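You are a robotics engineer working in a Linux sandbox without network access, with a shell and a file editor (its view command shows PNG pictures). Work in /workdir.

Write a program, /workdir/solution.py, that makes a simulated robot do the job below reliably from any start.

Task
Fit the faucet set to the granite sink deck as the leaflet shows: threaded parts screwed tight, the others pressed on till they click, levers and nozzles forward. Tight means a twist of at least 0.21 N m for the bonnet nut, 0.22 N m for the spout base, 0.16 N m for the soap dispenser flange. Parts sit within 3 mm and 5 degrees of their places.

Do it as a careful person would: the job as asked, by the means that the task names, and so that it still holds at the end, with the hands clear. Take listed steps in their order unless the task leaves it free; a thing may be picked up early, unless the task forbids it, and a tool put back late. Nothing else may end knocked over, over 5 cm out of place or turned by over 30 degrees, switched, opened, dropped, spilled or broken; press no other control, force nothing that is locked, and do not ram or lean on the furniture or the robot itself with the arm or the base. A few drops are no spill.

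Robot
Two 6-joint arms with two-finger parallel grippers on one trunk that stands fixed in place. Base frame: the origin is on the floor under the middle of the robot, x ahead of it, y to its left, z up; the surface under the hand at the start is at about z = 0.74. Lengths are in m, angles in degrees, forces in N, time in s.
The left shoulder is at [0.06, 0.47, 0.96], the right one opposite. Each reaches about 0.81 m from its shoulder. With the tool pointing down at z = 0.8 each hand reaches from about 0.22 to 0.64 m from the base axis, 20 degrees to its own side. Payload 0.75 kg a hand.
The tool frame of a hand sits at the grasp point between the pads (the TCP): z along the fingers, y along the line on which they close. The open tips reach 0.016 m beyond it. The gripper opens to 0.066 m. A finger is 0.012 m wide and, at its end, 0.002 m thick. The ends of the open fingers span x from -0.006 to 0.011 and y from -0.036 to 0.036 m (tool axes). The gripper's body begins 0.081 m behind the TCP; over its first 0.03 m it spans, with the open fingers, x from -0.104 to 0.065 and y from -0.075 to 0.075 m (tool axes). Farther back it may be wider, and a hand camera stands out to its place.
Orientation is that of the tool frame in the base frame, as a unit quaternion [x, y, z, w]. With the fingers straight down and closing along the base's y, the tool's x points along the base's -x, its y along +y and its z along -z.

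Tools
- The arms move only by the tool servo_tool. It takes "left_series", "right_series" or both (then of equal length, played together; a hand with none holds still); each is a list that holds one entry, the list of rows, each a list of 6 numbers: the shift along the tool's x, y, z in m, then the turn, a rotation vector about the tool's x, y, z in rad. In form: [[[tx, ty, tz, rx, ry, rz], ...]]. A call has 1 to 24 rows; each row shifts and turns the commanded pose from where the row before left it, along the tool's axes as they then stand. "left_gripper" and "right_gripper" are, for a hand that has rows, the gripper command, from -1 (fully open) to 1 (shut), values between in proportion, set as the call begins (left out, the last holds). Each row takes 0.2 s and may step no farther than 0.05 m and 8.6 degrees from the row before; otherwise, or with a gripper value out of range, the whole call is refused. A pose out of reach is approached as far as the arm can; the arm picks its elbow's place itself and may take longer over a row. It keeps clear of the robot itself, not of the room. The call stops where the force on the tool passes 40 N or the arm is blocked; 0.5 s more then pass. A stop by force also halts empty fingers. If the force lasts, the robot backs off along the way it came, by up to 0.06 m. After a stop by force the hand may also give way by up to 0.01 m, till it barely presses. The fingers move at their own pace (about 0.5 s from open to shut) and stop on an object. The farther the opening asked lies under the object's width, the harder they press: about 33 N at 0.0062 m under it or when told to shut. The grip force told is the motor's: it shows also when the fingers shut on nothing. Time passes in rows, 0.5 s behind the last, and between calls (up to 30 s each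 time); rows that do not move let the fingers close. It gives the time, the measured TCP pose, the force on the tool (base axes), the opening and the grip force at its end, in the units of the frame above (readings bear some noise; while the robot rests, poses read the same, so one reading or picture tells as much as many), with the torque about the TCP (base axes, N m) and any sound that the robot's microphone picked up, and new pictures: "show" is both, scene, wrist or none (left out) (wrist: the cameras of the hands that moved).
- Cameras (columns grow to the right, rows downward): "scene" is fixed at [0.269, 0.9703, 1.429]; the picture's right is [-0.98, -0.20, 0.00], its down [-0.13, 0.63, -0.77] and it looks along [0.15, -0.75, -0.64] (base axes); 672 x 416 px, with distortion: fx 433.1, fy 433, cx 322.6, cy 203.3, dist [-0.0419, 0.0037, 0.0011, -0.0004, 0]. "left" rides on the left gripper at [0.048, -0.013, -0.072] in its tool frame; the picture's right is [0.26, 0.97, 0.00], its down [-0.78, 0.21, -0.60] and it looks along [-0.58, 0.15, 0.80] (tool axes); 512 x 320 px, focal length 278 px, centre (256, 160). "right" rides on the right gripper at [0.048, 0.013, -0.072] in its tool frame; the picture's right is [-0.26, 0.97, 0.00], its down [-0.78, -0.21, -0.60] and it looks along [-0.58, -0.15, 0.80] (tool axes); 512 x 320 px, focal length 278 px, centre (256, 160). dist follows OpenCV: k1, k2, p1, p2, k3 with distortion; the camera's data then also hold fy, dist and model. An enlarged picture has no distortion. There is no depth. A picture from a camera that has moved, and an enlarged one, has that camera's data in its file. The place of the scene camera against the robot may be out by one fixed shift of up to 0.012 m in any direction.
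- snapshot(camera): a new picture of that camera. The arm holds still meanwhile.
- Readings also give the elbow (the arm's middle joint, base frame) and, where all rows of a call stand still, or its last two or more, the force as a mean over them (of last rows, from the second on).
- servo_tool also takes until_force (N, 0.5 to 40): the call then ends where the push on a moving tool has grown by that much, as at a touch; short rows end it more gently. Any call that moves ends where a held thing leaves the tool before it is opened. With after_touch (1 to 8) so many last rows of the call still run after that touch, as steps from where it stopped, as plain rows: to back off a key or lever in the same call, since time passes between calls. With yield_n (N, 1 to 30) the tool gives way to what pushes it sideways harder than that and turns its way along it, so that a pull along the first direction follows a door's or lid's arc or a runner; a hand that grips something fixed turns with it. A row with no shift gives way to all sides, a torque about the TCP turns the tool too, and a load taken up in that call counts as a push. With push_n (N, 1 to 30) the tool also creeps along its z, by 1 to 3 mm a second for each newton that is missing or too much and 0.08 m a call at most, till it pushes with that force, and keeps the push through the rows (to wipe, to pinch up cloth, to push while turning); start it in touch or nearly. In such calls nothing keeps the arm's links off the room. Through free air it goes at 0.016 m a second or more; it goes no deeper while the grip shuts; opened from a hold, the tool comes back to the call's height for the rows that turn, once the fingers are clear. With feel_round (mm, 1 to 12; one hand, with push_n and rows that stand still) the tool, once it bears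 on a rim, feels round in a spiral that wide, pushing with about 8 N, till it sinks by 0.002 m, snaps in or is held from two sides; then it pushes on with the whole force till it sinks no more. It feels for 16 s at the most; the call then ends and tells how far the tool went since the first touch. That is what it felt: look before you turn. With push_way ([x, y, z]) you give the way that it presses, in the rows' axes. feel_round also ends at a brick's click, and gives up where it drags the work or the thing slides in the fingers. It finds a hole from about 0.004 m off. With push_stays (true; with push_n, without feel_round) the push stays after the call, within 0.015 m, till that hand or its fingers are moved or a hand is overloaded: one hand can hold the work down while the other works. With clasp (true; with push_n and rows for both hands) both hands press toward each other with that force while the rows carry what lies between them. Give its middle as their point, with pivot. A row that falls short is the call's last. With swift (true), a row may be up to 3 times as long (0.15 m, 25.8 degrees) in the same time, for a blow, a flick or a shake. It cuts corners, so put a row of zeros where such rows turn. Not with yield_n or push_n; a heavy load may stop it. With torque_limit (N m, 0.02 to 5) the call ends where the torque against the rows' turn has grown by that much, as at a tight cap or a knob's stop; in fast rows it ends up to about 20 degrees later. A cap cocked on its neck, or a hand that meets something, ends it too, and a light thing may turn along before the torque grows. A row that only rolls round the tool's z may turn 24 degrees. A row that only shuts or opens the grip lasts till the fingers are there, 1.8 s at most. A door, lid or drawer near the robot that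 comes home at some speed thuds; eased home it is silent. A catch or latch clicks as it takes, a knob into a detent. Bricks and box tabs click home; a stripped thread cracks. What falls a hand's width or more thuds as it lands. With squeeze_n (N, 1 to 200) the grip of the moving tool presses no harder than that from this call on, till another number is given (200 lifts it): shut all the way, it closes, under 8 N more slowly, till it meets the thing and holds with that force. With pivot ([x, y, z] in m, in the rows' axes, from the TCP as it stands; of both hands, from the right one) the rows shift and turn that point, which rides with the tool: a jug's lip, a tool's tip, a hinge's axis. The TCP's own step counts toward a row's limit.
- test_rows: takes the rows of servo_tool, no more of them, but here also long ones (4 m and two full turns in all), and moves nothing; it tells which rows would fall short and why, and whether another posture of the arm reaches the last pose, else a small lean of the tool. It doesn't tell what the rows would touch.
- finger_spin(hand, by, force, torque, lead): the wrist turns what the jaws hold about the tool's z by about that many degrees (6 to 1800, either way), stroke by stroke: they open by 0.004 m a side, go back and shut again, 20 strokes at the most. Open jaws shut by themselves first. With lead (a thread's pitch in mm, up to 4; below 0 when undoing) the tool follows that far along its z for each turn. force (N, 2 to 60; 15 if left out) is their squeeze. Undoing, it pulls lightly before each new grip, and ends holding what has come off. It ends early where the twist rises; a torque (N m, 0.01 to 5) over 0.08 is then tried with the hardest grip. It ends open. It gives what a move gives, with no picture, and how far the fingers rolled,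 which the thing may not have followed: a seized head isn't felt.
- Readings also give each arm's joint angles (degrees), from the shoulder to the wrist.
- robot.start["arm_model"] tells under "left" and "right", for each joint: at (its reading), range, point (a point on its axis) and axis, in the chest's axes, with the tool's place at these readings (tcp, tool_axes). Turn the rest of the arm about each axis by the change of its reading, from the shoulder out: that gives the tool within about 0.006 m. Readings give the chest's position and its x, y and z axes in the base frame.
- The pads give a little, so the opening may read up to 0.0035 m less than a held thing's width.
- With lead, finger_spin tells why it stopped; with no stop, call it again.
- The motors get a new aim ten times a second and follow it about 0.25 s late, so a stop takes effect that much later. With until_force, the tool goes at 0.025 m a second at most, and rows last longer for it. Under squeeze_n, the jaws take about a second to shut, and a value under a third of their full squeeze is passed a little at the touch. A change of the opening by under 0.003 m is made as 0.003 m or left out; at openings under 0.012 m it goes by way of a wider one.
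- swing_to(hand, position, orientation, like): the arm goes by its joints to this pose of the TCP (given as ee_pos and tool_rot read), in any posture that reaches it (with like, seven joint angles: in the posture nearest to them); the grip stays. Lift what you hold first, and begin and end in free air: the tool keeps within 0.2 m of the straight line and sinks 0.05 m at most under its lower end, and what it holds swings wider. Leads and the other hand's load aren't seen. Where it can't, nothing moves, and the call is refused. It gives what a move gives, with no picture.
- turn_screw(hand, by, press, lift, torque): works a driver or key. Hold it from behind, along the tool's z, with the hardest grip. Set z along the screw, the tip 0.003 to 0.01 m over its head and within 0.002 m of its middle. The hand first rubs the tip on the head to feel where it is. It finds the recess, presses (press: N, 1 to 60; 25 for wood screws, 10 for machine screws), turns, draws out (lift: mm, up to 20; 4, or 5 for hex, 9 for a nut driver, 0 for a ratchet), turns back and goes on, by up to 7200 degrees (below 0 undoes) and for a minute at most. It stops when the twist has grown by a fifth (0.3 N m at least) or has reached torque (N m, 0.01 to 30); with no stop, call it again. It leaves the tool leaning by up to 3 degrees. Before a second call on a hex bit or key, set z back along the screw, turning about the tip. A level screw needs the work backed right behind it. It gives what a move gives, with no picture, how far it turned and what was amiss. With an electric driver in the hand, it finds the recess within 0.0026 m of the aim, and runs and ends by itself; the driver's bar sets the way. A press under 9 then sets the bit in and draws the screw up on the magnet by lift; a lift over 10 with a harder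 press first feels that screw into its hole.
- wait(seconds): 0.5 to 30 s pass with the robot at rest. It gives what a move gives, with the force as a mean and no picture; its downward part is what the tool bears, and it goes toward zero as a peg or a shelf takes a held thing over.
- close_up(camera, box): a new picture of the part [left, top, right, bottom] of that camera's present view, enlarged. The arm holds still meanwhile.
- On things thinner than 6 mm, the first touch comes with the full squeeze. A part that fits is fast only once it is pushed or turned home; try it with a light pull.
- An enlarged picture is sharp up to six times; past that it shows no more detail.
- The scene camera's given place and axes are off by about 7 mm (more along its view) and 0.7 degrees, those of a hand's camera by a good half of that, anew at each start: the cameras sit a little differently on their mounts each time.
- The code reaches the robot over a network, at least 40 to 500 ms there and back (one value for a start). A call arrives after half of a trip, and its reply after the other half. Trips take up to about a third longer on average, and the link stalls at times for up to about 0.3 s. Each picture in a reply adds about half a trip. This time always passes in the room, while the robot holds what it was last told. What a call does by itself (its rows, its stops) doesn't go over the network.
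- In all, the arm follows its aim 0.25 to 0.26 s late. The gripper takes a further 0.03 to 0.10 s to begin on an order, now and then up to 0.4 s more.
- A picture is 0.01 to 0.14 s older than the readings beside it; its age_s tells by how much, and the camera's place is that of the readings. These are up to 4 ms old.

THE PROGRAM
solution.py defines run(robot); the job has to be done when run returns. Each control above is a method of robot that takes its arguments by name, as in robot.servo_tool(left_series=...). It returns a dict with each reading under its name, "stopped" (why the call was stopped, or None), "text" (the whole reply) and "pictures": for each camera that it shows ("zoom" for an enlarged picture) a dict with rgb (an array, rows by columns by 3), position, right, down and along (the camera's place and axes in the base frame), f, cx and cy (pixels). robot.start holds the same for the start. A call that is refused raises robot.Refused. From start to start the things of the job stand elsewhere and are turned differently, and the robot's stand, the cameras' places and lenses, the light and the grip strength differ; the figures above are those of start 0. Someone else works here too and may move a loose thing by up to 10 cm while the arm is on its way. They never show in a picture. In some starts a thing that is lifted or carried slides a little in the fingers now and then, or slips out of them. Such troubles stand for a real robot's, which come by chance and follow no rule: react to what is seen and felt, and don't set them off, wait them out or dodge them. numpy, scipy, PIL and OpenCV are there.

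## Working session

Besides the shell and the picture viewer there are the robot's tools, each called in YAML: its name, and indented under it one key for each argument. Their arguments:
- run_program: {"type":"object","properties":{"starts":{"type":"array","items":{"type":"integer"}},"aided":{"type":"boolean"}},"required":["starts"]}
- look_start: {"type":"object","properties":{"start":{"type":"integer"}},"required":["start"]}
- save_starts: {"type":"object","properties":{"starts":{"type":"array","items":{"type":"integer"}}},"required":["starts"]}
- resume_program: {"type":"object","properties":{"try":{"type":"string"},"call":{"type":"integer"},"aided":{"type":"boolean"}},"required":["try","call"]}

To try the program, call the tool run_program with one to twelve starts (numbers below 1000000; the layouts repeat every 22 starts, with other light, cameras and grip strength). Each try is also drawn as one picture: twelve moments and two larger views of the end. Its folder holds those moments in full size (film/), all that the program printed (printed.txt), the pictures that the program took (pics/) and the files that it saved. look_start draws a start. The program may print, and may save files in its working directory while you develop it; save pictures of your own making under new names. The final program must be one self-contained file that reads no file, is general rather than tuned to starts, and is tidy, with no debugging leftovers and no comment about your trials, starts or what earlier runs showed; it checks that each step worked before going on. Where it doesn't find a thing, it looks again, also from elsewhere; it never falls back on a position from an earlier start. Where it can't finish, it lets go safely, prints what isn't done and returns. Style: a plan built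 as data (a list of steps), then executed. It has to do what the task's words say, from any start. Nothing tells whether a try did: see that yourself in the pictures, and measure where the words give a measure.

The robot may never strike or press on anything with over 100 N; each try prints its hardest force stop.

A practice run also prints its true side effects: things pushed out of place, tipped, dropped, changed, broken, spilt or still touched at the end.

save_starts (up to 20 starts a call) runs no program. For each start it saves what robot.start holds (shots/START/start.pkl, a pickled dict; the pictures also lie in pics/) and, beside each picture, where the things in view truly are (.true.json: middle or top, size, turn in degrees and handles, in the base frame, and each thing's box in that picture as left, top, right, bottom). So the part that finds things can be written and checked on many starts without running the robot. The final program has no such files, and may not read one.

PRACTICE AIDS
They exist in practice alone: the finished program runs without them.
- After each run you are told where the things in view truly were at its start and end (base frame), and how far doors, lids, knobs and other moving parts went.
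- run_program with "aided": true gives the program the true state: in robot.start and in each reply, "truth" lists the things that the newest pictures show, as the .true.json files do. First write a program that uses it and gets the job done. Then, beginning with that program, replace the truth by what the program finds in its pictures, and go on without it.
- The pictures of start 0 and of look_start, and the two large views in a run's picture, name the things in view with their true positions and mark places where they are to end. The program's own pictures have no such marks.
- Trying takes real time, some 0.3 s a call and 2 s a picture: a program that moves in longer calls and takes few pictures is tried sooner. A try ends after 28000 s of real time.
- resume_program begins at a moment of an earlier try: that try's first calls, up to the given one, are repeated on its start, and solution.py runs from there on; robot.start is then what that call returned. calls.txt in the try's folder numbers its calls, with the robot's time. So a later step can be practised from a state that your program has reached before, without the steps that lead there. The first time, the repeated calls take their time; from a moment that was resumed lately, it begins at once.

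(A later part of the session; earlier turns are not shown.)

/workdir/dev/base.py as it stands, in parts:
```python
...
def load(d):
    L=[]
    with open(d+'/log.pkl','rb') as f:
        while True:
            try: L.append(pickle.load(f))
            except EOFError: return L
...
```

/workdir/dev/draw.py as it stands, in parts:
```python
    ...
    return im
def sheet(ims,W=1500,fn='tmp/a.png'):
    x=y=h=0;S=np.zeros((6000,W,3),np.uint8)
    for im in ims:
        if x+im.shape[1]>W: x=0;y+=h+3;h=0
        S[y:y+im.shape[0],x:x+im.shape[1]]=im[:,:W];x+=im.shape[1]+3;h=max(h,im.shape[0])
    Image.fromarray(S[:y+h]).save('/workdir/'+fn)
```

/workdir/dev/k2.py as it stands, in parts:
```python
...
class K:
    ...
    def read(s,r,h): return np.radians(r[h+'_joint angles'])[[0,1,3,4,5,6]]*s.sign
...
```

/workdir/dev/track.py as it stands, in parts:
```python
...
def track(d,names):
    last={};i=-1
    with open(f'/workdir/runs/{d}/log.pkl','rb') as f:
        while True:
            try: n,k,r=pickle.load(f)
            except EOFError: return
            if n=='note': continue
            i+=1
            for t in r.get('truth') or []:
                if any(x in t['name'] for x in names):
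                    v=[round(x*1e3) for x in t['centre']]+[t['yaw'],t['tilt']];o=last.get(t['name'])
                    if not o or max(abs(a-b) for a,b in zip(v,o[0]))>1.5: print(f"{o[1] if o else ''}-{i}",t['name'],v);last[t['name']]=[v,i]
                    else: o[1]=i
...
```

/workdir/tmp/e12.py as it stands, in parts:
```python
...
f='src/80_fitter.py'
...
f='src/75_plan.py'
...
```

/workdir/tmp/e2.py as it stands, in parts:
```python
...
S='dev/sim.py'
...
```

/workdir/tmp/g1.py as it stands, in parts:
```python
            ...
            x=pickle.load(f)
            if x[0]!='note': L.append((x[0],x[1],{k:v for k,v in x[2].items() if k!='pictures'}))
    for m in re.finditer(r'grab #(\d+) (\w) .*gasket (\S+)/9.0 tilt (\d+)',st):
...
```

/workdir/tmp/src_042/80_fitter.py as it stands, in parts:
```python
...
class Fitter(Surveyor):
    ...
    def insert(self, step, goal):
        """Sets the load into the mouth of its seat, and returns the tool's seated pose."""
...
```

```bash
cd /workdir; awk '$1=="1132"{p=1} $1=="1161"{exit} p' runs/042_start20/out.txt | sed -E 's/ T\[[^]]*\]//; s/\| *$//; s/ -> .*//' | cut -c1-170 | head -60; echo; awk '$1=="1279"{p=1} $1=="1330"{exit} p' runs/042_start53/out.txt | sed -E 's/ T\[[^]]*\]//; s/\| *$//' | cut -c1-170 | head -80; cat > tmp/tiles.py <<'E'
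"""tiles.py RUN FROM TO [size]: wrist/zoom pictures of calls as one sheet"""
import sys;sys.path.insert(0,'dev')
import pickle,cv2,numpy as np
from PIL import Image
d,a,b=sys.argv[1],int(sys.argv[2]),int(sys.argv[3]);W=int(sys.argv[4]) if len(sys.argv)>4 else 370;ims=[];i=-1
with open(f'runs/{d}/log.pkl','rb') as f:
    while i<b:
        try:x=pickle.load(f)
        except EOFError:break
        if x[0]=='note':continue
        i+=1
        if i>=a:
            for c,p in x[2]['pictures'].items():
                im=p['rgb'];im=im if x[1].get('camera',c)=='scene' else im[::-1,::-1]
                s=min(W/im.shape[1],W*.7/im.shape[0]);im=np.ascontiguousarray(cv2.resize(im,None,fx=s,fy=s,interpolation=cv2.INTER_AREA));cv2.putText(im,f'{i} {c}',(3,12),0,.45,(255,255,0),1);ims.append(im)
x=y=h=0;S=np.zeros((6000,1500,3),np.uint8)
for im in ims:
    if x+im.shape[1]>1500:x=0;y+=h+3;h=0
    S[y:y+im.shape[0],x:x+im.shape[1]]=im;x+=im.shape[1]+3;h=max(h,im.shape[0])
Image.fromarray(S[:y+h]).save(sys.argv[5] if len(sys.argv)>5 else 'tmp/a.png')
E
python3 tmp/tiles.py 042_start20 1132 1160 370 tmp/a.png; python3 tmp/tiles.py 042_start53 1285 1333 370 tmp/b.png
```

```text
1132 t2420 r n20  at [355.4 -143.9 786.1] err [-2.1 -2.9 -3.2] [-0.2 0.1 0.1] F[0 -0 2] gap 65.9 
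   fit pump head 3.5 score 0.53 moved [-0.2 0.5 0.2] turned [0.0 -0.0 -1.4]
  grab #1132 r cost 1 grip pump head 3/9.0 tilt 15 at [372 -120 750]
1133 t2422 r n4  at [382.5 -112.0 791.9] err [-0.5 -0.6 -1.4] [-0.1 -0.3 0.3] F[-4 -5 1] gap 39.1 
1134 t2424 r n5  at [385.0 -106.8 774.7] err [0.3 -0.1 -0.2] [-0.1 0.0 0.3] F[-4 -5 2] gap 39.1 
1135 t2425 r n4  at [385.8 -104.9 765.2] err [0.2 -0.7 -0.1] [-0.1 0.2 0.2] F[-4 -5 3] gap 39.1 
1136 t2426 r n4  at [386.4 -103.1 759.2] err [0.2 -0.3 -0.3] [-0.2 0.2 0.1] F[-4 -5 3] gap 39.1 
1137 t2427 r n2  at [387.5 -101.9 759.3] err [1.3 0.9 -0.3] [0.2 -0.1 0.0] F[-2 -3 3] gap 22.1 
1138 t2430 r n9  at [386.4 -102.2 806.7] err [0.2 0.6 -0.8] [-0.2 -0.2 -0.1] F[-0 -0 -5] gap 22.1 
   fit pump head 1.2 score 0.55 moved [-0.8 1.2 -0.3] turned [0.3 -2.1 1.1]
   fit pump head 3.5 score 0.66 moved [-5.0 0.6 8.1] turned [0.3 -9.4 1.0]
   fit pump head 1 score 0.56 moved [-0.6 1.3 -0.9] turned [0.2 -1.3 1.0]
1140 t2433 r n11  at [543.0 -121.0 906.2] err [1.9 -0.4 4.8] [0.2 -0.5 -0.0] F[11 8 1] gap 22.1 
   fit pump head 1.2 score 0.36 moved [0.4 0.2 0.6] turned [0.1 -0.6 0.9]
   fit pump head 3.5 score 0.38 moved [-0.9 -0.3 1.2] turned [-0.0 2.0 0.2]
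   fit pump head 1 score 0.35 moved [0.5 0.2 0.5] turned [0.0 -0.6 1.2]
   fit deck+ 2 score 0.43 moved [0.1 0.0 -0.3] turned [-0.0 0.0 0.2]
1143 t2437 r n6  at [538.7 -141.6 898.4] err [0.6 -0.6 -1.0] [-0.2 0.1 -0.1] F[14 10 0] gap 22.1 
1144 t2439 r n4  at [539.2 -140.7 891.3] err [1.2 0.3 -0.2] [0.1 -0.1 0.4] F[2 1 2] gap 22.1 
1145 t2440 r n4  at [537.9 -142.0 882.6] err [-0.1 -1.0 -2.9] [-0.0 0.1 0.4] F[3 2 2] gap 22.1 
1146 t2442 r n4  at [537.9 -142.3 879.0] err [-0.1 -1.3 -0.6] [-0.3 0.2 0.3] F[-1 -1 2] gap 22.1 push 1 
1147 t2443 r n4  at [539.2 -141.5 877.6] err [1.1 -0.5 1.6] [-0.1 -0.2 0.3] F[7 4 12] gap 22.3 push 2 
  enter #1147 calls 5 [1.1 -0.5]
1148 t2444 r n1  at [539.2 -141.4 877.6] err [1.2 -0.4 1.6] [-0.1 -0.2 0.3] F[8 5 11] gap 22.3 push 2 
   fit pump head 1.2 score 0.33 moved [0.1 -0.4 -0.3] turned [0.0 -0.1 0.1]
   fit pump head 3.5 score 0.33 moved [3.5 0.6 -9.4] turned [1.7 11.1 1.0]
   fit pump head 1 score 0.32 moved [-0.1 -0.5 -0.0] turned [-0.2 -0.0 0.6]
1150 t2445 r n3  at [539.1 -141.6 877.3] err [-0.1 -0.1 2.7] [-0.1 -0.1 0.3] F[-5 -3 8] gap 22.3 push 5 
1151 t2446 r n3  at [536.2 -143.5 866.9] err [-3.0 -2.0 -7.4] [-0.6 0.9 0.3] F[2 1 12] gap 21.3 push 11 
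1152 t2448 r n6  at [538.0 -142.9 861.9] err [-1.2 -1.4 -2.0] [-0.6 0.7 0.3] F[0 0 13] gap 21.1 push 11 
1153 t2450 r n4  at [535.6 -143.1 847.4] err [-3.6 -1.7 -11.5] [-1.3 1.7 0.5] F[-7 -5 12] gap 21.1 push 15 
1154 t2451 r n4  at [535.9 -143.0 847.5] err [-3.3 -1.6 1.1] [-0.6 1.0 0.4] F[-1 -1 14] gap 21.1 
1155 t2453 r n2  at [535.9 -143.1 847.8] err [-3.3 -1.6 1.4] [-0.7 0.9 0.4] F[4 3 2] gap 39.1 
1156 t2455 r n6  at [536.7 -142.1 876.1] err [-0.7 0.8 4.8] [0.2 -0.1 0.5] F[2 2 -3] gap 39.1 
  NOT FAST #1156
1157 t2456 r n4  at [512.0 -159.8 902.7] err [-1.1 0.7 1.4] [0.1 0.0 0.3] F[10 8 -0] gap 65.9 
   fit deck+ 2 score 0.55 moved [0.4 -0.0 -0.5] turned [-0.0 0.0 0.0]
   fit pump head 0.4 score 0.09 moved [-0.9 5.1 -3.1] turned [-0.3 0.2 -12.9]
1159 t2460 r n6  at [468.1 -160.2 898.4] err [-0.3 -1.4 -0.5] [-0.0 0.0 0.3] F[7 5 -1] gap 65.9 
   fit deck+ 2 score 0.49 moved [-0.1 -0.1 0.5] turned [0.0 0.0 -0.1]
   fit pump head 0.4 score 0.07 moved [-0.7 4.6 -4.3] turned [0.0 0.4 -12.5]
  TROUBLE #1160 Lost('the pump head is not on its station') < fit finish check check inspect
1162 t2462 r n2  at [467.8 -160.1 898.7] err [-0.6 -1.3 -0.2] [-0.0 -0.0 0.3] F[7 5 -1] gap 65.9 
1163 t2464 r n6  at [461.2 -164.9 919.5] err [-0.5 -2.3 -3.2] [-0.3 0.3 0.2] F[3 2 -3] gap 65.9 
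1164 t2466 r n9  at [281.8 -96.2 996.5] err [0.8 -1.6 0.1] [0.0 -0.0 0.1] F[-6 -7 -3] gap 65.9 
1165 t2471 r n22  at [653.1 -347.7 1024.0] err [1.5 0.9 0.4] [-0.0 0.1 0.3] F[-9 0 -1] gap 65.9 
1166 t2474 r n9  at [604.6 -477.1 995.8] err [1.0 -0.2 -0.4] [0.2 0.1 0.4] F[10 -1 1] gap 65.9 
1167 t2476 r n6  at [641.6 -405.6 997.0] err [1.1 -1.2 -2.7] [0.0 -0.0 0.2] F[-10 0 -2] gap 65.9 
1168 t2479 r n15  at [457.2 -1.5 1004.5] err [0.7 -0.2 2.0] [-0.1 -0.2 0.1] F[-11 -10 -4] gap 65.9 
1169 t2483 r n16  at [353.2 -376.9 995.5] err [0.3 -0.3 -0.5] [-0.1 -0.0 0.3] F[6 -0 1] gap 65.9 
1170 t2486 r n11  at [427.1 -383.7 1007.4] err [-125.2 5.0 9.2] [19.5 -14.8 -120.5] F[-6 -1 -3] gap 65.9 
1171 t2492 r n24  at [551.8 -389.6 997.3] err [-0.5 -0.8 -0.9] [0.0 0.3 0.1] F[-13 -5 -4] gap 65.9 
1172 t2494 r n9  at [379.3 -394.0 1001.4] err [-1.0 -0.5 -0.8] [0.1 0.3 0.1] F[6 3 1] gap 65.9 
1173 t2498 r n16  at [343.7 -298.8 1027.6] err [-0.9 -0.9 -1.1] [-0.0 0.0 0.4] F[3 4 0] gap 65.9 
1174 t2500 r n9  at [340.7 -93.3 1027.3] err [-1.2 -3.1 -0.3] [-0.2 -0.0 0.1] F[-1 -6 -1] gap 65.9 
1175 t2503 r n8  at [495.8 -47.7 993.1] err [-1.6 -2.2 -0.8] [0.1 -0.1 0.1] F[-6 -7 -1] gap 65.9 
1176 t2505 r n7  at [608.8 -123.6 1024.8] err [-1.9 -1.3 -1.1] [-0.1 -0.2 0.3] F[9 7 0] gap 65.9 
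1177 t2507 r n6  at [564.6 -199.2 1011.6] err [-1.6 0.2 -0.6] [0.1 -0.3 0.2] F[7 5 -0] gap 65.9 
1178 t2509 r n6  at [550.9 -345.7 1041.6] err [330.9 204.3 -78.4] [-54.8 -14.4 144.9] F[7 3 1] gap 65.9 
1179 t2514 r n24  at [222.2 -551.5 1121.3] err [2.2 -1.5 1.3] [0.0 0.2 0.4] F[4 -1 3] gap 65.9 

1279 t2884 l n15  at [492.7 346.2 999.3] err [-1.1 2.4 -2.6] [-0.1 0.6 -0.2] F[-8 3 -2] gap 65.9 
   fit spout 3.5 score 0.57 moved [0.8 0.8 -1.5] turned [0.0 -0.1 -0.1] -> [656.5 434.6 747.7]
  grab #1279 l cost 7 grip spout 92/12 tilt 56 at [600 439 847]
1280 t2886 l n6  at [536.0 362.8 984.4] err [-106.0 -129.3 92.2] [35.6 46.8 67.2] F[-12 2 -3] gap 38.1 
1281 t2892 l n24  at [641.8 494.0 891.5] err [-0.2 2.0 -0.6] [0.2 -0.0 -0.4] F[3 1 2] gap 38.1 
1282 t2894 l n9  at [648.5 454.7 862.8] err [-2.0 2.3 -1.9] [0.3 0.4 -0.2] F[-2 -0 2] gap 38.1 
1283 t2896 l n4  at [650.9 445.3 857.4] err [-1.5 1.0 -1.7] [0.2 0.5 -0.2] F[-6 -1 2] gap 38.1 
1284 t2897 l n4  at [651.9 439.9 853.5] err [-1.5 0.5 -2.2] [0.2 0.8 -0.3] F[-12 -3 2] gap 38.1 
1285 t2898 l n2  at [652.7 439.4 854.0] err [-0.7 -0.1 -1.8] [-0.1 0.7 -0.1] F[-5 -0 2] gap 19.2 
1286 t2901 l n9  at [655.7 438.6 906.1] err [2.3 -0.8 2.3] [-0.4 -0.3 -0.1] F[-1 -0 -8] gap 19.2 
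   fit spout 1.2 score 0.75 moved [0.3 1.3 -0.2] turned [0.2 -1.6 0.1] -> [83.3 1.1 66.2]
   fit spout 3.5 score 0.51 moved [-0.3 0.3 3.5] turned [-1.0 1.9 2.6] -> [84.4 4.9 64.2]
   fit spout 1 score 0.84 moved [1.8 2.8 -3.4] turned [4.0 -0.3 2.1] -> [84.4 0.6 64.8]
1287 t2905 l n15  at [637.7 268.3 1024.4] err [33.8 159.6 44.2] [-0.6 -1.2 -4.3] F[16 -1 -2] gap 19.2 
1288 t2910 l n24  at [605.8 111.4 982.5] err [1.9 2.8 2.3] [-0.1 -0.5 -0.3] F[-11 5 -3] gap 19.2 
   fit spout 1.2 score 0.48 moved [0.1 0.4 0.6] turned [-0.1 -0.7 0.3] -> [83.3 1.5 66.1]
   fit spout 3.5 score 0.57 moved [-3.7 0.5 12.6] turned [0.1 -8.8 4.0] -> [65.1 5.4 87.2]
   fit spout 1 score 0.55 moved [-4.8 -3.4 11.4] turned [-11.3 1.0 -5.3] -> [85.9 3.5 64.1]
   fit deck+ 2 score 0.34 moved [0.7 -0.8 0.7] turned [0.0 0.0 -0.0] -> [0.6 -0.7 0.8]
1290 t2914 l n7  at [600.4 121.5 983.3] err [0.2 1.3 1.2] [-0.4 -0.3 0.0] F[-13 5 -5] gap 19.2 
1291 t2917 r n12  at [341.9 -360.2 1057.6] err [1.9 -0.2 -2.4] [-0.1 -0.1 -0.0] F[1 -1 3] gap 65.9 
1292 t2918 l n1  at [600.6 121.1 983.7] err [0.4 0.9 1.5] [-0.4 -0.4 -0.0] F[-10 4 -4] gap 19.2 
   fit deck+ 2 score 0.33 moved [-0.1 0.0 -0.7] turned [-0.0 0.0 0.0] -> [-0.2 -0.2 -0.6]
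1293 t2920 r n1  at [341.4 -360.1 1056.9] err [1.4 -0.1 -3.1] [-0.1 0.0 -0.0] F[0 -1 3] gap 65.9 
   fit deck+ 2 score 0.36 moved [-1.1 0.1 -1.1] turned [-0.0 0.0 0.0] -> [-1.2 -0.3 -1.0]
   fit spout 1.5 score 0.30 moved [-2.9 -0.0 -2.5] turned [-0.4 2.5 -2.6] -> [68.2 3.3 81.8]
  sighted #1294 [-3.8 4.2 2.3] hold [68.2 3.3 81.8]
1295 t2924 r n12  at [221.8 -548.3 1117.3] err [1.8 1.7 -2.7] [-0.0 0.3 0.2] F[1 -0 -4] gap 65.9 
1296 t2925 l n4  at [599.9 118.6 979.1] err [-0.4 -0.3 1.2] [-0.2 -0.2 -0.0] F[15 -6 -3] gap 19.2 
1297 t2927 l n4  at [601.2 119.8 973.4] err [0.9 0.9 3.4] [-0.3 -0.6 -0.1] F[3 -1 0] gap 19.2 
1298 t2928 l n4  at [601.0 119.9 965.3] err [0.7 1.0 1.4] [-0.3 -0.6 -0.2] F[3 -1 0] gap 19.2 
1299 t2929 l n3  at [600.5 120.2 961.9] err [0.2 1.4 -0.4] [-0.1 -0.4 -0.1] F[2 -1 1] gap 19.2 push 1 
1300 t2931 l n4  at [600.6 119.3 959.0] err [0.3 0.5 0.1] [-0.3 -0.4 0.2] F[1 1 3] gap 19.2 push 2 
1301 t2932 l n3  at [600.9 117.9 958.9] err [0.6 -0.9 2.8] [-0.5 -0.8 0.2] F[3 -1 8] gap 19.2 push 5 
1302 t2933 l n3  at [600.9 117.5 958.8] err [0.6 -1.3 2.9] [-0.7 -0.9 0.2] F[7 -3 13] gap 19.2 push 8 
1303 t2935 l n6  at [598.7 118.9 980.9] err [-1.6 0.1 -3.1] [-0.2 -0.3 0.1] F[2 -1 -8] gap 19.2 
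1304 t2936 l n4  at [598.6 118.1 982.3] err [-1.2 -0.2 4.4] [-0.4 -0.6 -0.1] F[4 -1 -1] gap 19.2 
1305 t2938 l n4  at [599.4 117.5 971.0] err [-0.4 -0.9 1.1] [-0.3 -0.4 -0.2] F[1 0 -0] gap 19.2 
1306 t2939 l n4  at [599.0 117.5 964.8] err [-0.8 -0.8 0.9] [-0.2 -0.4 -0.4] F[2 -1 0] gap 19.2 
1307 t2940 l n3  at [600.2 118.1 960.3] err [0.4 -0.3 -1.5] [-0.2 -0.5 -0.5] F[2 -1 0] gap 19.2 push 1 
1308 t2941 l n4  at [601.5 117.8 958.8] err [1.7 -0.5 1.5] [-1.0 -0.5 0.2] F[7 -3 7] gap 19.2 push 2 
1309 t2943 l n3  at [601.4 117.4 958.7] err [1.6 -1.0 2.9] [-1.0 -0.6 0.2] F[10 -4 10] gap 19.2 push 4 
1310 t2944 l n3  at [600.7 117.8 958.5] err [0.9 -0.6 2.8] [-0.9 -0.9 0.2] F[11 -5 13] gap 19.2 push 8 
1311 t2946 l n6  at [599.9 118.9 978.7] err [0.1 0.6 -5.2] [-0.1 -0.2 -0.0] F[-0 -0 -8] gap 19.2 
1312 t2947 l n4  at [600.8 119.1 977.6] err [0.5 0.8 -0.3] [0.0 -0.1 -0.0] F[-12 4 -4] gap 19.2 
1313 t2948 l n4  at [601.5 119.1 974.6] err [1.2 0.8 4.7] [-0.1 -0.6 -0.1] F[3 -1 1] gap 19.2 
1314 t2950 l n4  at [601.6 118.7 966.5] err [1.3 0.3 2.6] [-0.2 -0.7 -0.1] F[2 -1 0] gap 19.2 
1315 t2951 l n3  at [599.5 120.0 958.1] err [-0.8 1.6 -5.5] [0.2 -0.3 -0.1] F[4 -1 -0] gap 19.2 push 2 
1316 t2952 l n5  at [600.2 118.2 957.5] err [-0.1 -0.2 2.5] [-0.3 -0.7 -0.0] F[2 0 3] gap 19.2 push 1 
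1317 t2954 l n3  at [597.8 119.8 940.6] err [-2.5 1.5 -14.0] [0.8 0.6 -0.2] F[-6 3 -2] gap 19.2 push 4 
  enter #1317 calls 22 [-2.5 1.0]
1318 t2954 l n1  at [597.7 119.8 940.5] err [-2.6 1.5 -14.1] [0.8 0.6 -0.2] F[-5 2 -2] gap 19.2 push 4 
   fit spout 1.2 score 0.43 moved [0.5 -0.1 1.4] turned [-0.5 0.6 0.7] -> [68.9 4.6 82.1]
   fit spout 3.5 score 0.42 moved [-1.5 0.0 0.7] turned [-0.0 3.7 -0.0] -> [71.7 3.3 78.4]
   fit spout 1 score 0.43 moved [-0.9 -0.9 2.8] turned [-2.4 0.2 -0.9] -> [68.5 4.6 82.1]
1319 t2957 l n8  at [598.0 119.7 930.2] err [0.3 -0.1 -7.2] [0.3 0.3 -0.3] F[3 -0 3] gap 19.2 push 5 
1320 t2959 l n6  at [599.0 117.2 929.9] err [1.3 -2.6 2.7] [-0.7 -0.5 0.1] F[5 -2 11] gap 19.2 push 6 
1321 t2960 l n3  at [598.9 117.0 929.8] err [1.2 -2.8 2.9] [-0.7 -0.6 0.2] F[8 -4 16] gap 19.2 push 12 
1322 t2961 l n3  at [598.0 117.1 929.5] err [0.2 -2.7 2.6] [-0.5 -0.8 -0.1] F[8 -5 21] gap 19.2 push 17 
1323 t2962 l n3  at [595.2 122.5 921.7] err [-2.5 2.7 -4.7] [0.4 -0.2 -0.5] F[1 -1 22] gap 19.2 push 23 
1324 t2964 l n5  at [595.3 122.5 918.7] err [-2.5 2.7 0.0] [0.5 -0.5 -0.8] F[-2 0 25] gap 19.2 push 25 
1325 t2965 l n4  at [596.2 119.7 918.6] err [-1.5 -0.0 0.9] [-0.4 -0.2 0.2] F[0 1 3] gap 19.2 
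1326 t2967 l n2  at [596.2 119.1 916.7] err [-1.6 -0.7 -1.0] [-0.5 -0.1 0.3] F[1 -0 1] gap 38.5 
1327 t2969 l n7  at [588.2 144.6 934.7] err [-1.2 0.0 -6.2] [0.2 0.1 -0.0] F[11 -5 -2] gap 38.5 
  NOT FAST #1327
1328 t2972 l n13  at [540.0 190.6 966.6] err [0.6 1.3 -4.4] [0.2 0.2 -0.1] F[10 -3 -1] gap 65.5 
   fit deck+ 2 score 0.44 moved [-1.2 1.5 -0.5] turned [-0.1 0.0 0.2] -> [-0.8 -2.6 -0.2]
   fit spout 0.4 score 0.12 moved [-1.8 -3.5 -1.0] turned [0.3 -0.9 2.9] -> [604.8 105.4 825.0]
```

View /workdir/tmp/a.png

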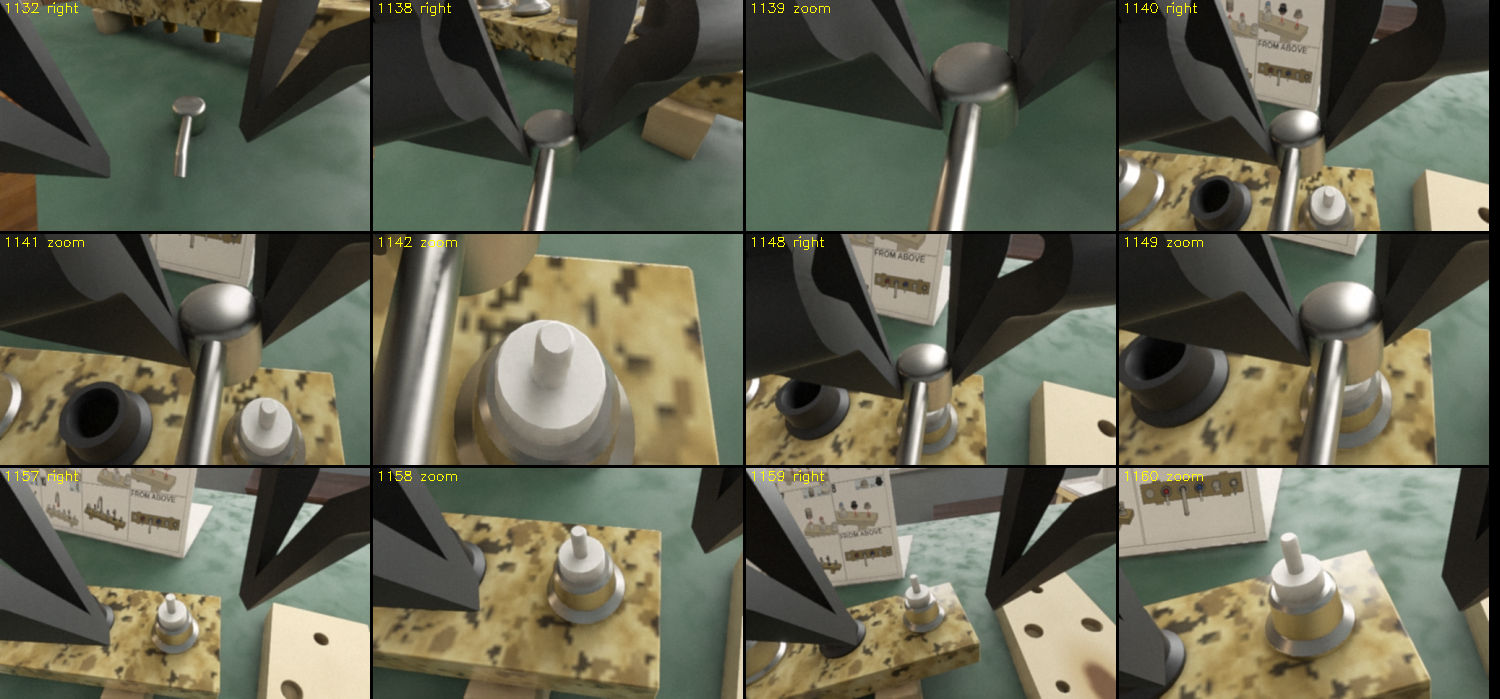

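View /workdir/tmp/b.png

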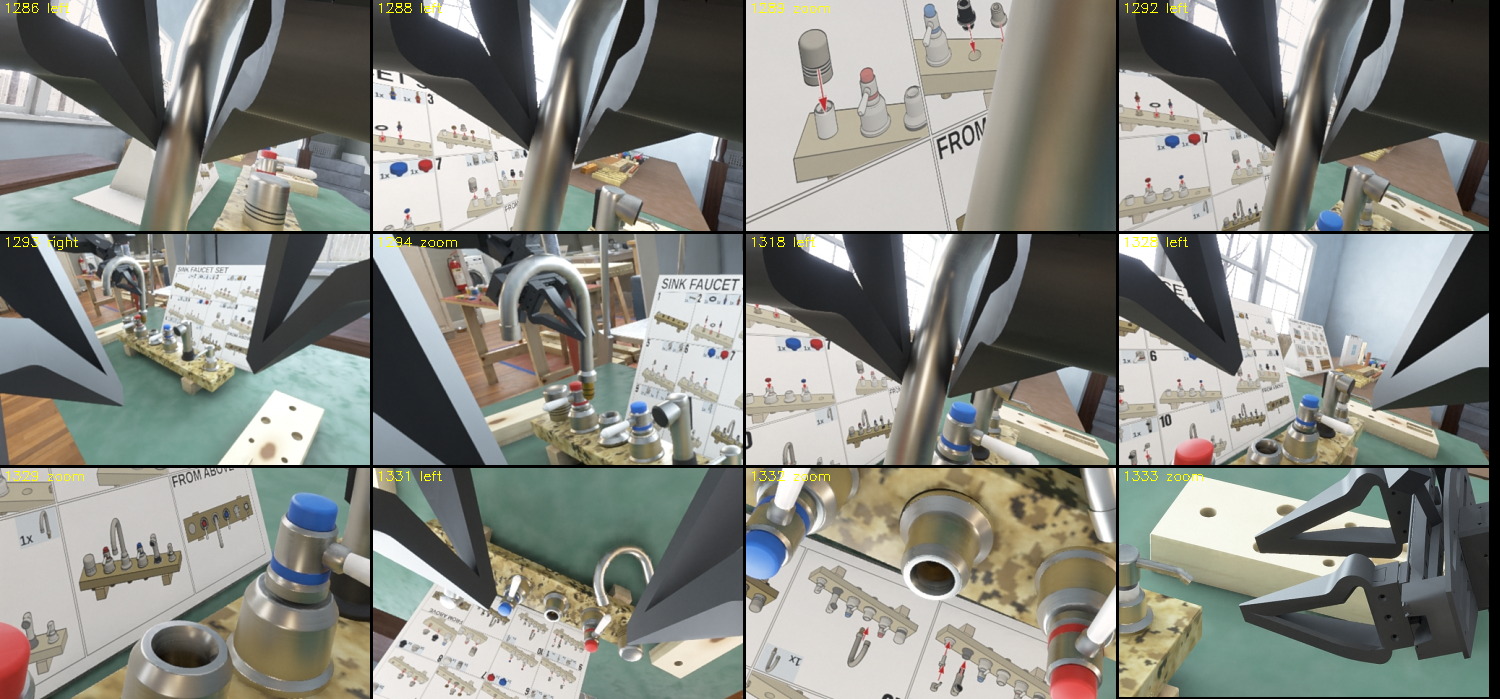

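```bash
cd /workdir; cat > tmp/h1.py <<'E'
import re,glob,numpy as np
for d in sorted(glob.glob('runs/042_start*')+glob.glob('runs/041_start2[269]')+glob.glob('runs/041_start34')+glob.glob('runs/041_start41')):
    out=[];L=open(d+'/out.txt').read().split('\n');i=0;n='';cur=[]
    while i<len(L):
        l=L[i];m=re.match(r'(\d+) t',l)
        if m:n=m[1]
        m=re.match(r'   fit (.*) 1\.2 score',l)
        if m and 'gasket' not in l:
            F=[]
            while re.match(r'   fit .* (1\.2|3\.5|1) score',L[i]):
                q=re.match(r'   fit (.*) (\S+) score (\S+) moved \[(.*?)\] turned \[(.*?)\]',L[i]);F.append((float(q[3])+(.06 if not F else 0),np.array(q[4].split(),float),np.array(q[5].split(),float)));i+=1
            k=int(np.argmax([f[0] for f in F]))
            if k==1 and (np.linalg.norm(F[1][1])>3 or np.linalg.norm(F[1][2])>4.5): out.append(f"#{n} {m[1]} {F[0][0]-.06:.2f}>{F[1][0]:.2f} {np.linalg.norm(F[1][1]):.0f}mm {np.linalg.norm(F[1][2]):.0f}d");cur=1
            continue
        if l.startswith('  enter') and (cur or int(l.split()[3])>14): out.append(('' if cur else '['+part+']')+'e'+l.split()[3]+('MISS' if 'MISS' in l else ''));cur=0
        if l.startswith('STEP'): part=' '.join(l.split()[2:-2]);cur=0
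        if 'NOT FAST' in l: out.append('NF:'+part)
        if l.startswith('  again'): out.append('ag:'+part+l.split()[-1])
        i+=1
    print(d[5:],'; '.join(out))
E
python3 tmp/h1.py | cut -c1-900; grep -h "sighted" runs/042_start*/steps.txt | awk '{ if (($7+0)>30 || ($8+0)>30 || ($9+0)>30) print}' | head -30; cat src/30_fit.py | sed -n 1,135p
```

```text
041_start22 [cap]e17; [cover]e15
041_start26 [holder]e15; NF:holder; ag:holder1
041_start29 [hot lever]e22; [red button]e16
041_start34 
041_start41 [nut]e22; #886 hot lever 0.23>0.39 6mm 14d; e7; NF:blue button; ag:blue button1
042_start20 [blue button]e20; #939 cover 0.45>0.60 5mm 8d; #942 cover 0.69>0.78 4mm 2d; e18; [flange]e31; #1108 pump 0.60>0.70 1mm 7d; #1110 pump 0.32>0.39 1mm 5d; e9; #1138 pump head 0.55>0.66 10mm 9d; e5; NF:pump head
042_start21 #578 cold lever 0.51>0.62 3mm 6d; e6; [holder]e43MISS; #905 holder 0.14>0.49 4mm 26d; e5; [sprayer]e16
042_start25 
042_start30 [spout base]e22
042_start32 #881 holder 0.10>0.42 14mm 2d; e12; #1079 sprayer 0.48>0.61 4mm 3d
042_start33 [red button]e29
042_start37 [spout base]e22; [nut]e21; ag:sprayer0
042_start39 
042_start40 [cover]e15
042_start53 #151 blue cartridge 0.33>0.41 1mm 6d; e7; [spout base]e15; NF:blue button; ag:blue button1; #984 pump head 0.23>0.31 5mm 10d; e21; ag:sprayer0; #1288 spout 0.48>0.57 13mm 10d; e22; NF:spout
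042_start56 #1252 sprayer 0.40>0.50 5mm 4d; e7
042_start63 [spout base]e44MISS; #891 cover 0.36>0.50 4mm 1d; e16
  sighted #1059 [-0.9 -1.7 1.1] hold [56.0 0.6 64.8]
  sighted #1027 [1.6 -0.5 -0.4] hold [54.7 1.3 65.5]
  sighted #1141 [1.3 0.8 -0.2] hold [50.8 -0.1 70.6]
  sighted #1130 [0.9 0.5 -1.5] hold [55.0 0.9 69.2]
  sighted #1205 [-1.0 0.2 1.2] hold [52.9 -0.5 72.5]
  sighted #1102 [1.9 -1.8 -0.3] hold [55.9 0.6 65.8]
  sighted #1240 [1.0 0.3 -1.0] hold [58.1 1.2 67.0]
  sighted #1294 [-3.8 4.2 2.3] hold [68.2 3.3 81.8]
  sighted #1299 [-0.3 -1.5 -0.2] hold [66.8 -0.9 58.3]
  sighted #1258 [-1.1 0.9 1.2] hold [84.8 -0.5 65.1]
# ---------------------------------------------------------------- fitting shapes to pictures

PRIOR = 0.004


def gradients(rgb):
    """Colour gradients along the columns and rows, and the strength at which an edge stands out of the grain."""
    smooth = np.sqrt(cv2.GaussianBlur(rgb.astype(np.float32), (0, 0), 0.7) + 6)
    along_x, along_y = cv2.Sobel(smooth, cv2.CV_32F, 1, 0, scale=1 / 8), cv2.Sobel(smooth, cv2.CV_32F, 0, 1, scale=1 / 8)
    return along_x, along_y, 0.08 + 2 * float(np.percentile(np.sqrt((along_x ** 2 + along_y ** 2).sum(2)), 25))


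def edge_field(along_x, along_y, floor):
    """Edge strength from 0 to 1 as complex numbers that point at twice the angle of the edge's normal."""
    xx, yy, xy = (along_x ** 2).sum(2), (along_y ** 2).sum(2), (along_x * along_y).sum(2)
    return np.dstack([xx - yy, 2 * xy]) / (xx + yy + floor ** 2)[..., None]


def look_up(image, pixels):
    """Interpolates an image at an array of pixels (rows x columns x 2)."""
    return cv2.remap(image, pixels.astype(np.float32), None, cv2.INTER_LINEAR)


class Sighting:
    """The edges of a shape that a view shows, and the picture around them at about grain metres a pixel."""

    def __init__(self, shape, pose, view, grain, others, margin, most):
        self.view = view
        index = shape.outline(apply(inverse(pose), view.eye[None])[0])
        seen = index[view.shows(apply(pose, shape.points[index]), others)]
        self.share = len(seen) / len(index) if len(seen) >= 12 else 0
        if not self.share:
            return
        seen = seen[::len(seen) // most + 1]
        self.local, self.tangents = shape.points[seen], shape.tangents[seen]
        pixels, depth = view.project(apply(pose, self.local))
        self.scale = min(1, np.median(depth) / view.focal / grain)
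        self.grain = np.median(depth) / view.focal / self.scale
        self.corner = np.maximum(pixels.min(0) - margin / self.scale, 0).astype(int)
        right, bottom = (pixels.max(0) + margin / self.scale).astype(int)
        crop = view.rgb[self.corner[1]:bottom, self.corner[0]:right]
        self.gradients = gradients(cv2.resize(crop, None, fx=self.scale, fy=self.scale, interpolation=cv2.INTER_AREA))

    def pixels(self, points):
        return (self.view.project(points)[0] - self.corner + 0.5) * self.scale - 0.5

    def place(self, poses):
        """Points, pixels and image normals of the edges."""
        points = apply(poses, self.local)
        pixels = self.pixels(points)
        along = unit(self.pixels(apply(poses, self.local + 0.1 * MM * self.tangents)) - pixels)
        return points, pixels, along[..., ::-1] * [1, -1]

    def rate(self, poses):
        """How well the edges match at each of many poses."""
        _, pixels, normals = self.place(poses)
        found = look_up(cv2.GaussianBlur(edge_field(*self.gradients), (0, 0), 0.7), pixels)
        return (found[..., 0] * (normals[..., 0] ** 2 - normals[..., 1] ** 2) + found[..., 1] * 2 * normals.prod(-1)).mean(-1)

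    def search(self, pose, frame):
        """Edges of the picture within 5 pixels across each edge point (offsets and strengths), and how a
        step of the pose in the frame moves the points that way."""
        points, pixels, normals = self.place(pose)
        offsets = np.arange(-5, 5.1, 0.5)
        spots = pixels[:, None] + offsets[:, None] * normals[:, None]
        along_x, along_y = (look_up(image, spots) for image in self.gradients[:2])
        nx, ny = normals.T[..., None, None]
        across = np.linalg.norm(along_x * nx + along_y * ny, axis=2)
        before, here, after = across[:, :-2], across[:, 1:-1], across[:, 2:]
        peak = (here > before) & (here >= after)
        offsets = offsets[1:-1] + peak * 0.25 * (before - after) / np.minimum(before - 2 * here + after, -1e-9)
        strength = peak * np.maximum(here - 2 * np.linalg.norm(along_y * nx - along_x * ny, axis=2)[:, 1:-1], 0) ** 2
        moves = np.concatenate([np.broadcast_to(frame[:3, None, :3].transpose(2, 1, 0), (3,) + points.shape),
                                np.cross(frame[:3, :3].T[:, None], points - frame[:3, 3])])
        effect = ((self.pixels(points + 1e-5 * moves) - pixels) * normals).sum(-1).T / 1e-5
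        return offsets, strength / (strength + self.gradients[2] ** 2), effect


def sightings(shape, pose, views, grain, others=(), margin=8, most=500):
    found = [Sighting(shape, pose, view, grain, others, margin, most) for view in views]
    return [sighting for sighting in found if sighting.share]


def refine(shape, pose, views, spread, frame=None, others=(), grains=(0.7, 0.35), expected=None):
    """Fits a pose to the views and returns it with the share of its edges that were found.

    The spread gives the likely shift (mm) and turn (degrees) from the expected pose, along the frame's axes.
    """
    frame = shift(*apply(pose, shape.middle[None])[0]) if frame is None else frame
    stiffness = (np.array(spread) * np.repeat([MM, DEG], 3)) ** -2.0
    start = inverse(frame) @ (pose if expected is None else expected)
    step, score = to_step(inverse(frame) @ pose @ inverse(start)), 0.0
    for grain in grains:
        seen = sightings(shape, pose, views, grain * MM, others)
        if not seen:
            return pose, 0.0
        trust = np.concatenate([np.full(len(s.local), 25 * math.sqrt(s.share) / len(s.local) / (0.25 + (0.15 * MM / s.grain) ** 2))
                                for s in seen])
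        for widths in ((1.8, 1.3, 1.0), (1.0, 0.8, 0.7)):
            offsets, strength, effect = map(np.concatenate, zip(*[sighting.search(pose, frame) for sighting in seen]))
            change = np.zeros(6)
            for width in widths:
                match = strength * np.exp(-0.5 * ((offsets - (effect @ change)[:, None]) / width) ** 2)
                weights = match * (trust / (match.sum(1) + 0.15))[:, None]
                change = np.linalg.solve(effect.T * weights.sum(1) @ effect + np.diag(stiffness),
                                         effect.T @ (weights * offsets).sum(1) - stiffness * step)
            step += change
            pose = frame @ from_step(step) @ start
        score = score or np.average(match.max(1), weights=trust)
    return pose, score


def locate(shape, pose, views, spread, frame=None, others=(), tries=3, grain=0.9):
    """Like refine, but first searches all the poses within three times the spread."""
    frame = shift(*apply(pose, shape.middle[None])[0]) if frame is None else frame
    sizes = np.array(spread) * np.repeat([MM, DEG], 3)
    seen = sightings(shape, pose, views, grain * MM, others, 8 + 4 * max(spread[:3]) / grain, 160)
    if not seen:
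        return pose, 0.0
    points = apply(inverse(frame) @ pose, seen[0].local)
    moves = sizes * np.r_[1, 1, 1, [np.sqrt((np.cross(axis, points) ** 2).sum(1).mean()) for axis in np.eye(3)]]
    pitch = seen[0].grain * 1.3
    while np.prod(2 * np.floor(3 * moves / pitch) + 1) > 9000:
        pitch *= 1.1
    grid = np.stack(np.meshgrid(*[np.arange(-(3 * move // pitch), 3 * move // pitch + 1) * pitch / max(move, 1e-9)
                                  for move in moves]), -1).reshape(-1, 6)
    grid = grid[(grid ** 2).sum(1) < 11]
    poses = frame @ from_step(grid * sizes) @ inverse(frame) @ pose
    merit = np.average([s.rate(poses) for s in seen], 0, [s.share for s in seen]) - PRIOR * (grid ** 2).sum(1)
    fits = []
    for _ in range(tries):
        best = merit.argmax()
        fits.append(refine(shape, poses[best], views, spread, frame, others, expected=pose))
        merit[np.linalg.norm((grid - grid[best]) * moves, axis=1) < 2.5 * pitch] = -1
    return max(fits, key=lambda fit: fit[1] - PRIOR * ((to_step(inverse(frame) @ fit[0] @ inverse(pose) @ frame) / sizes) ** 2).sum())
```

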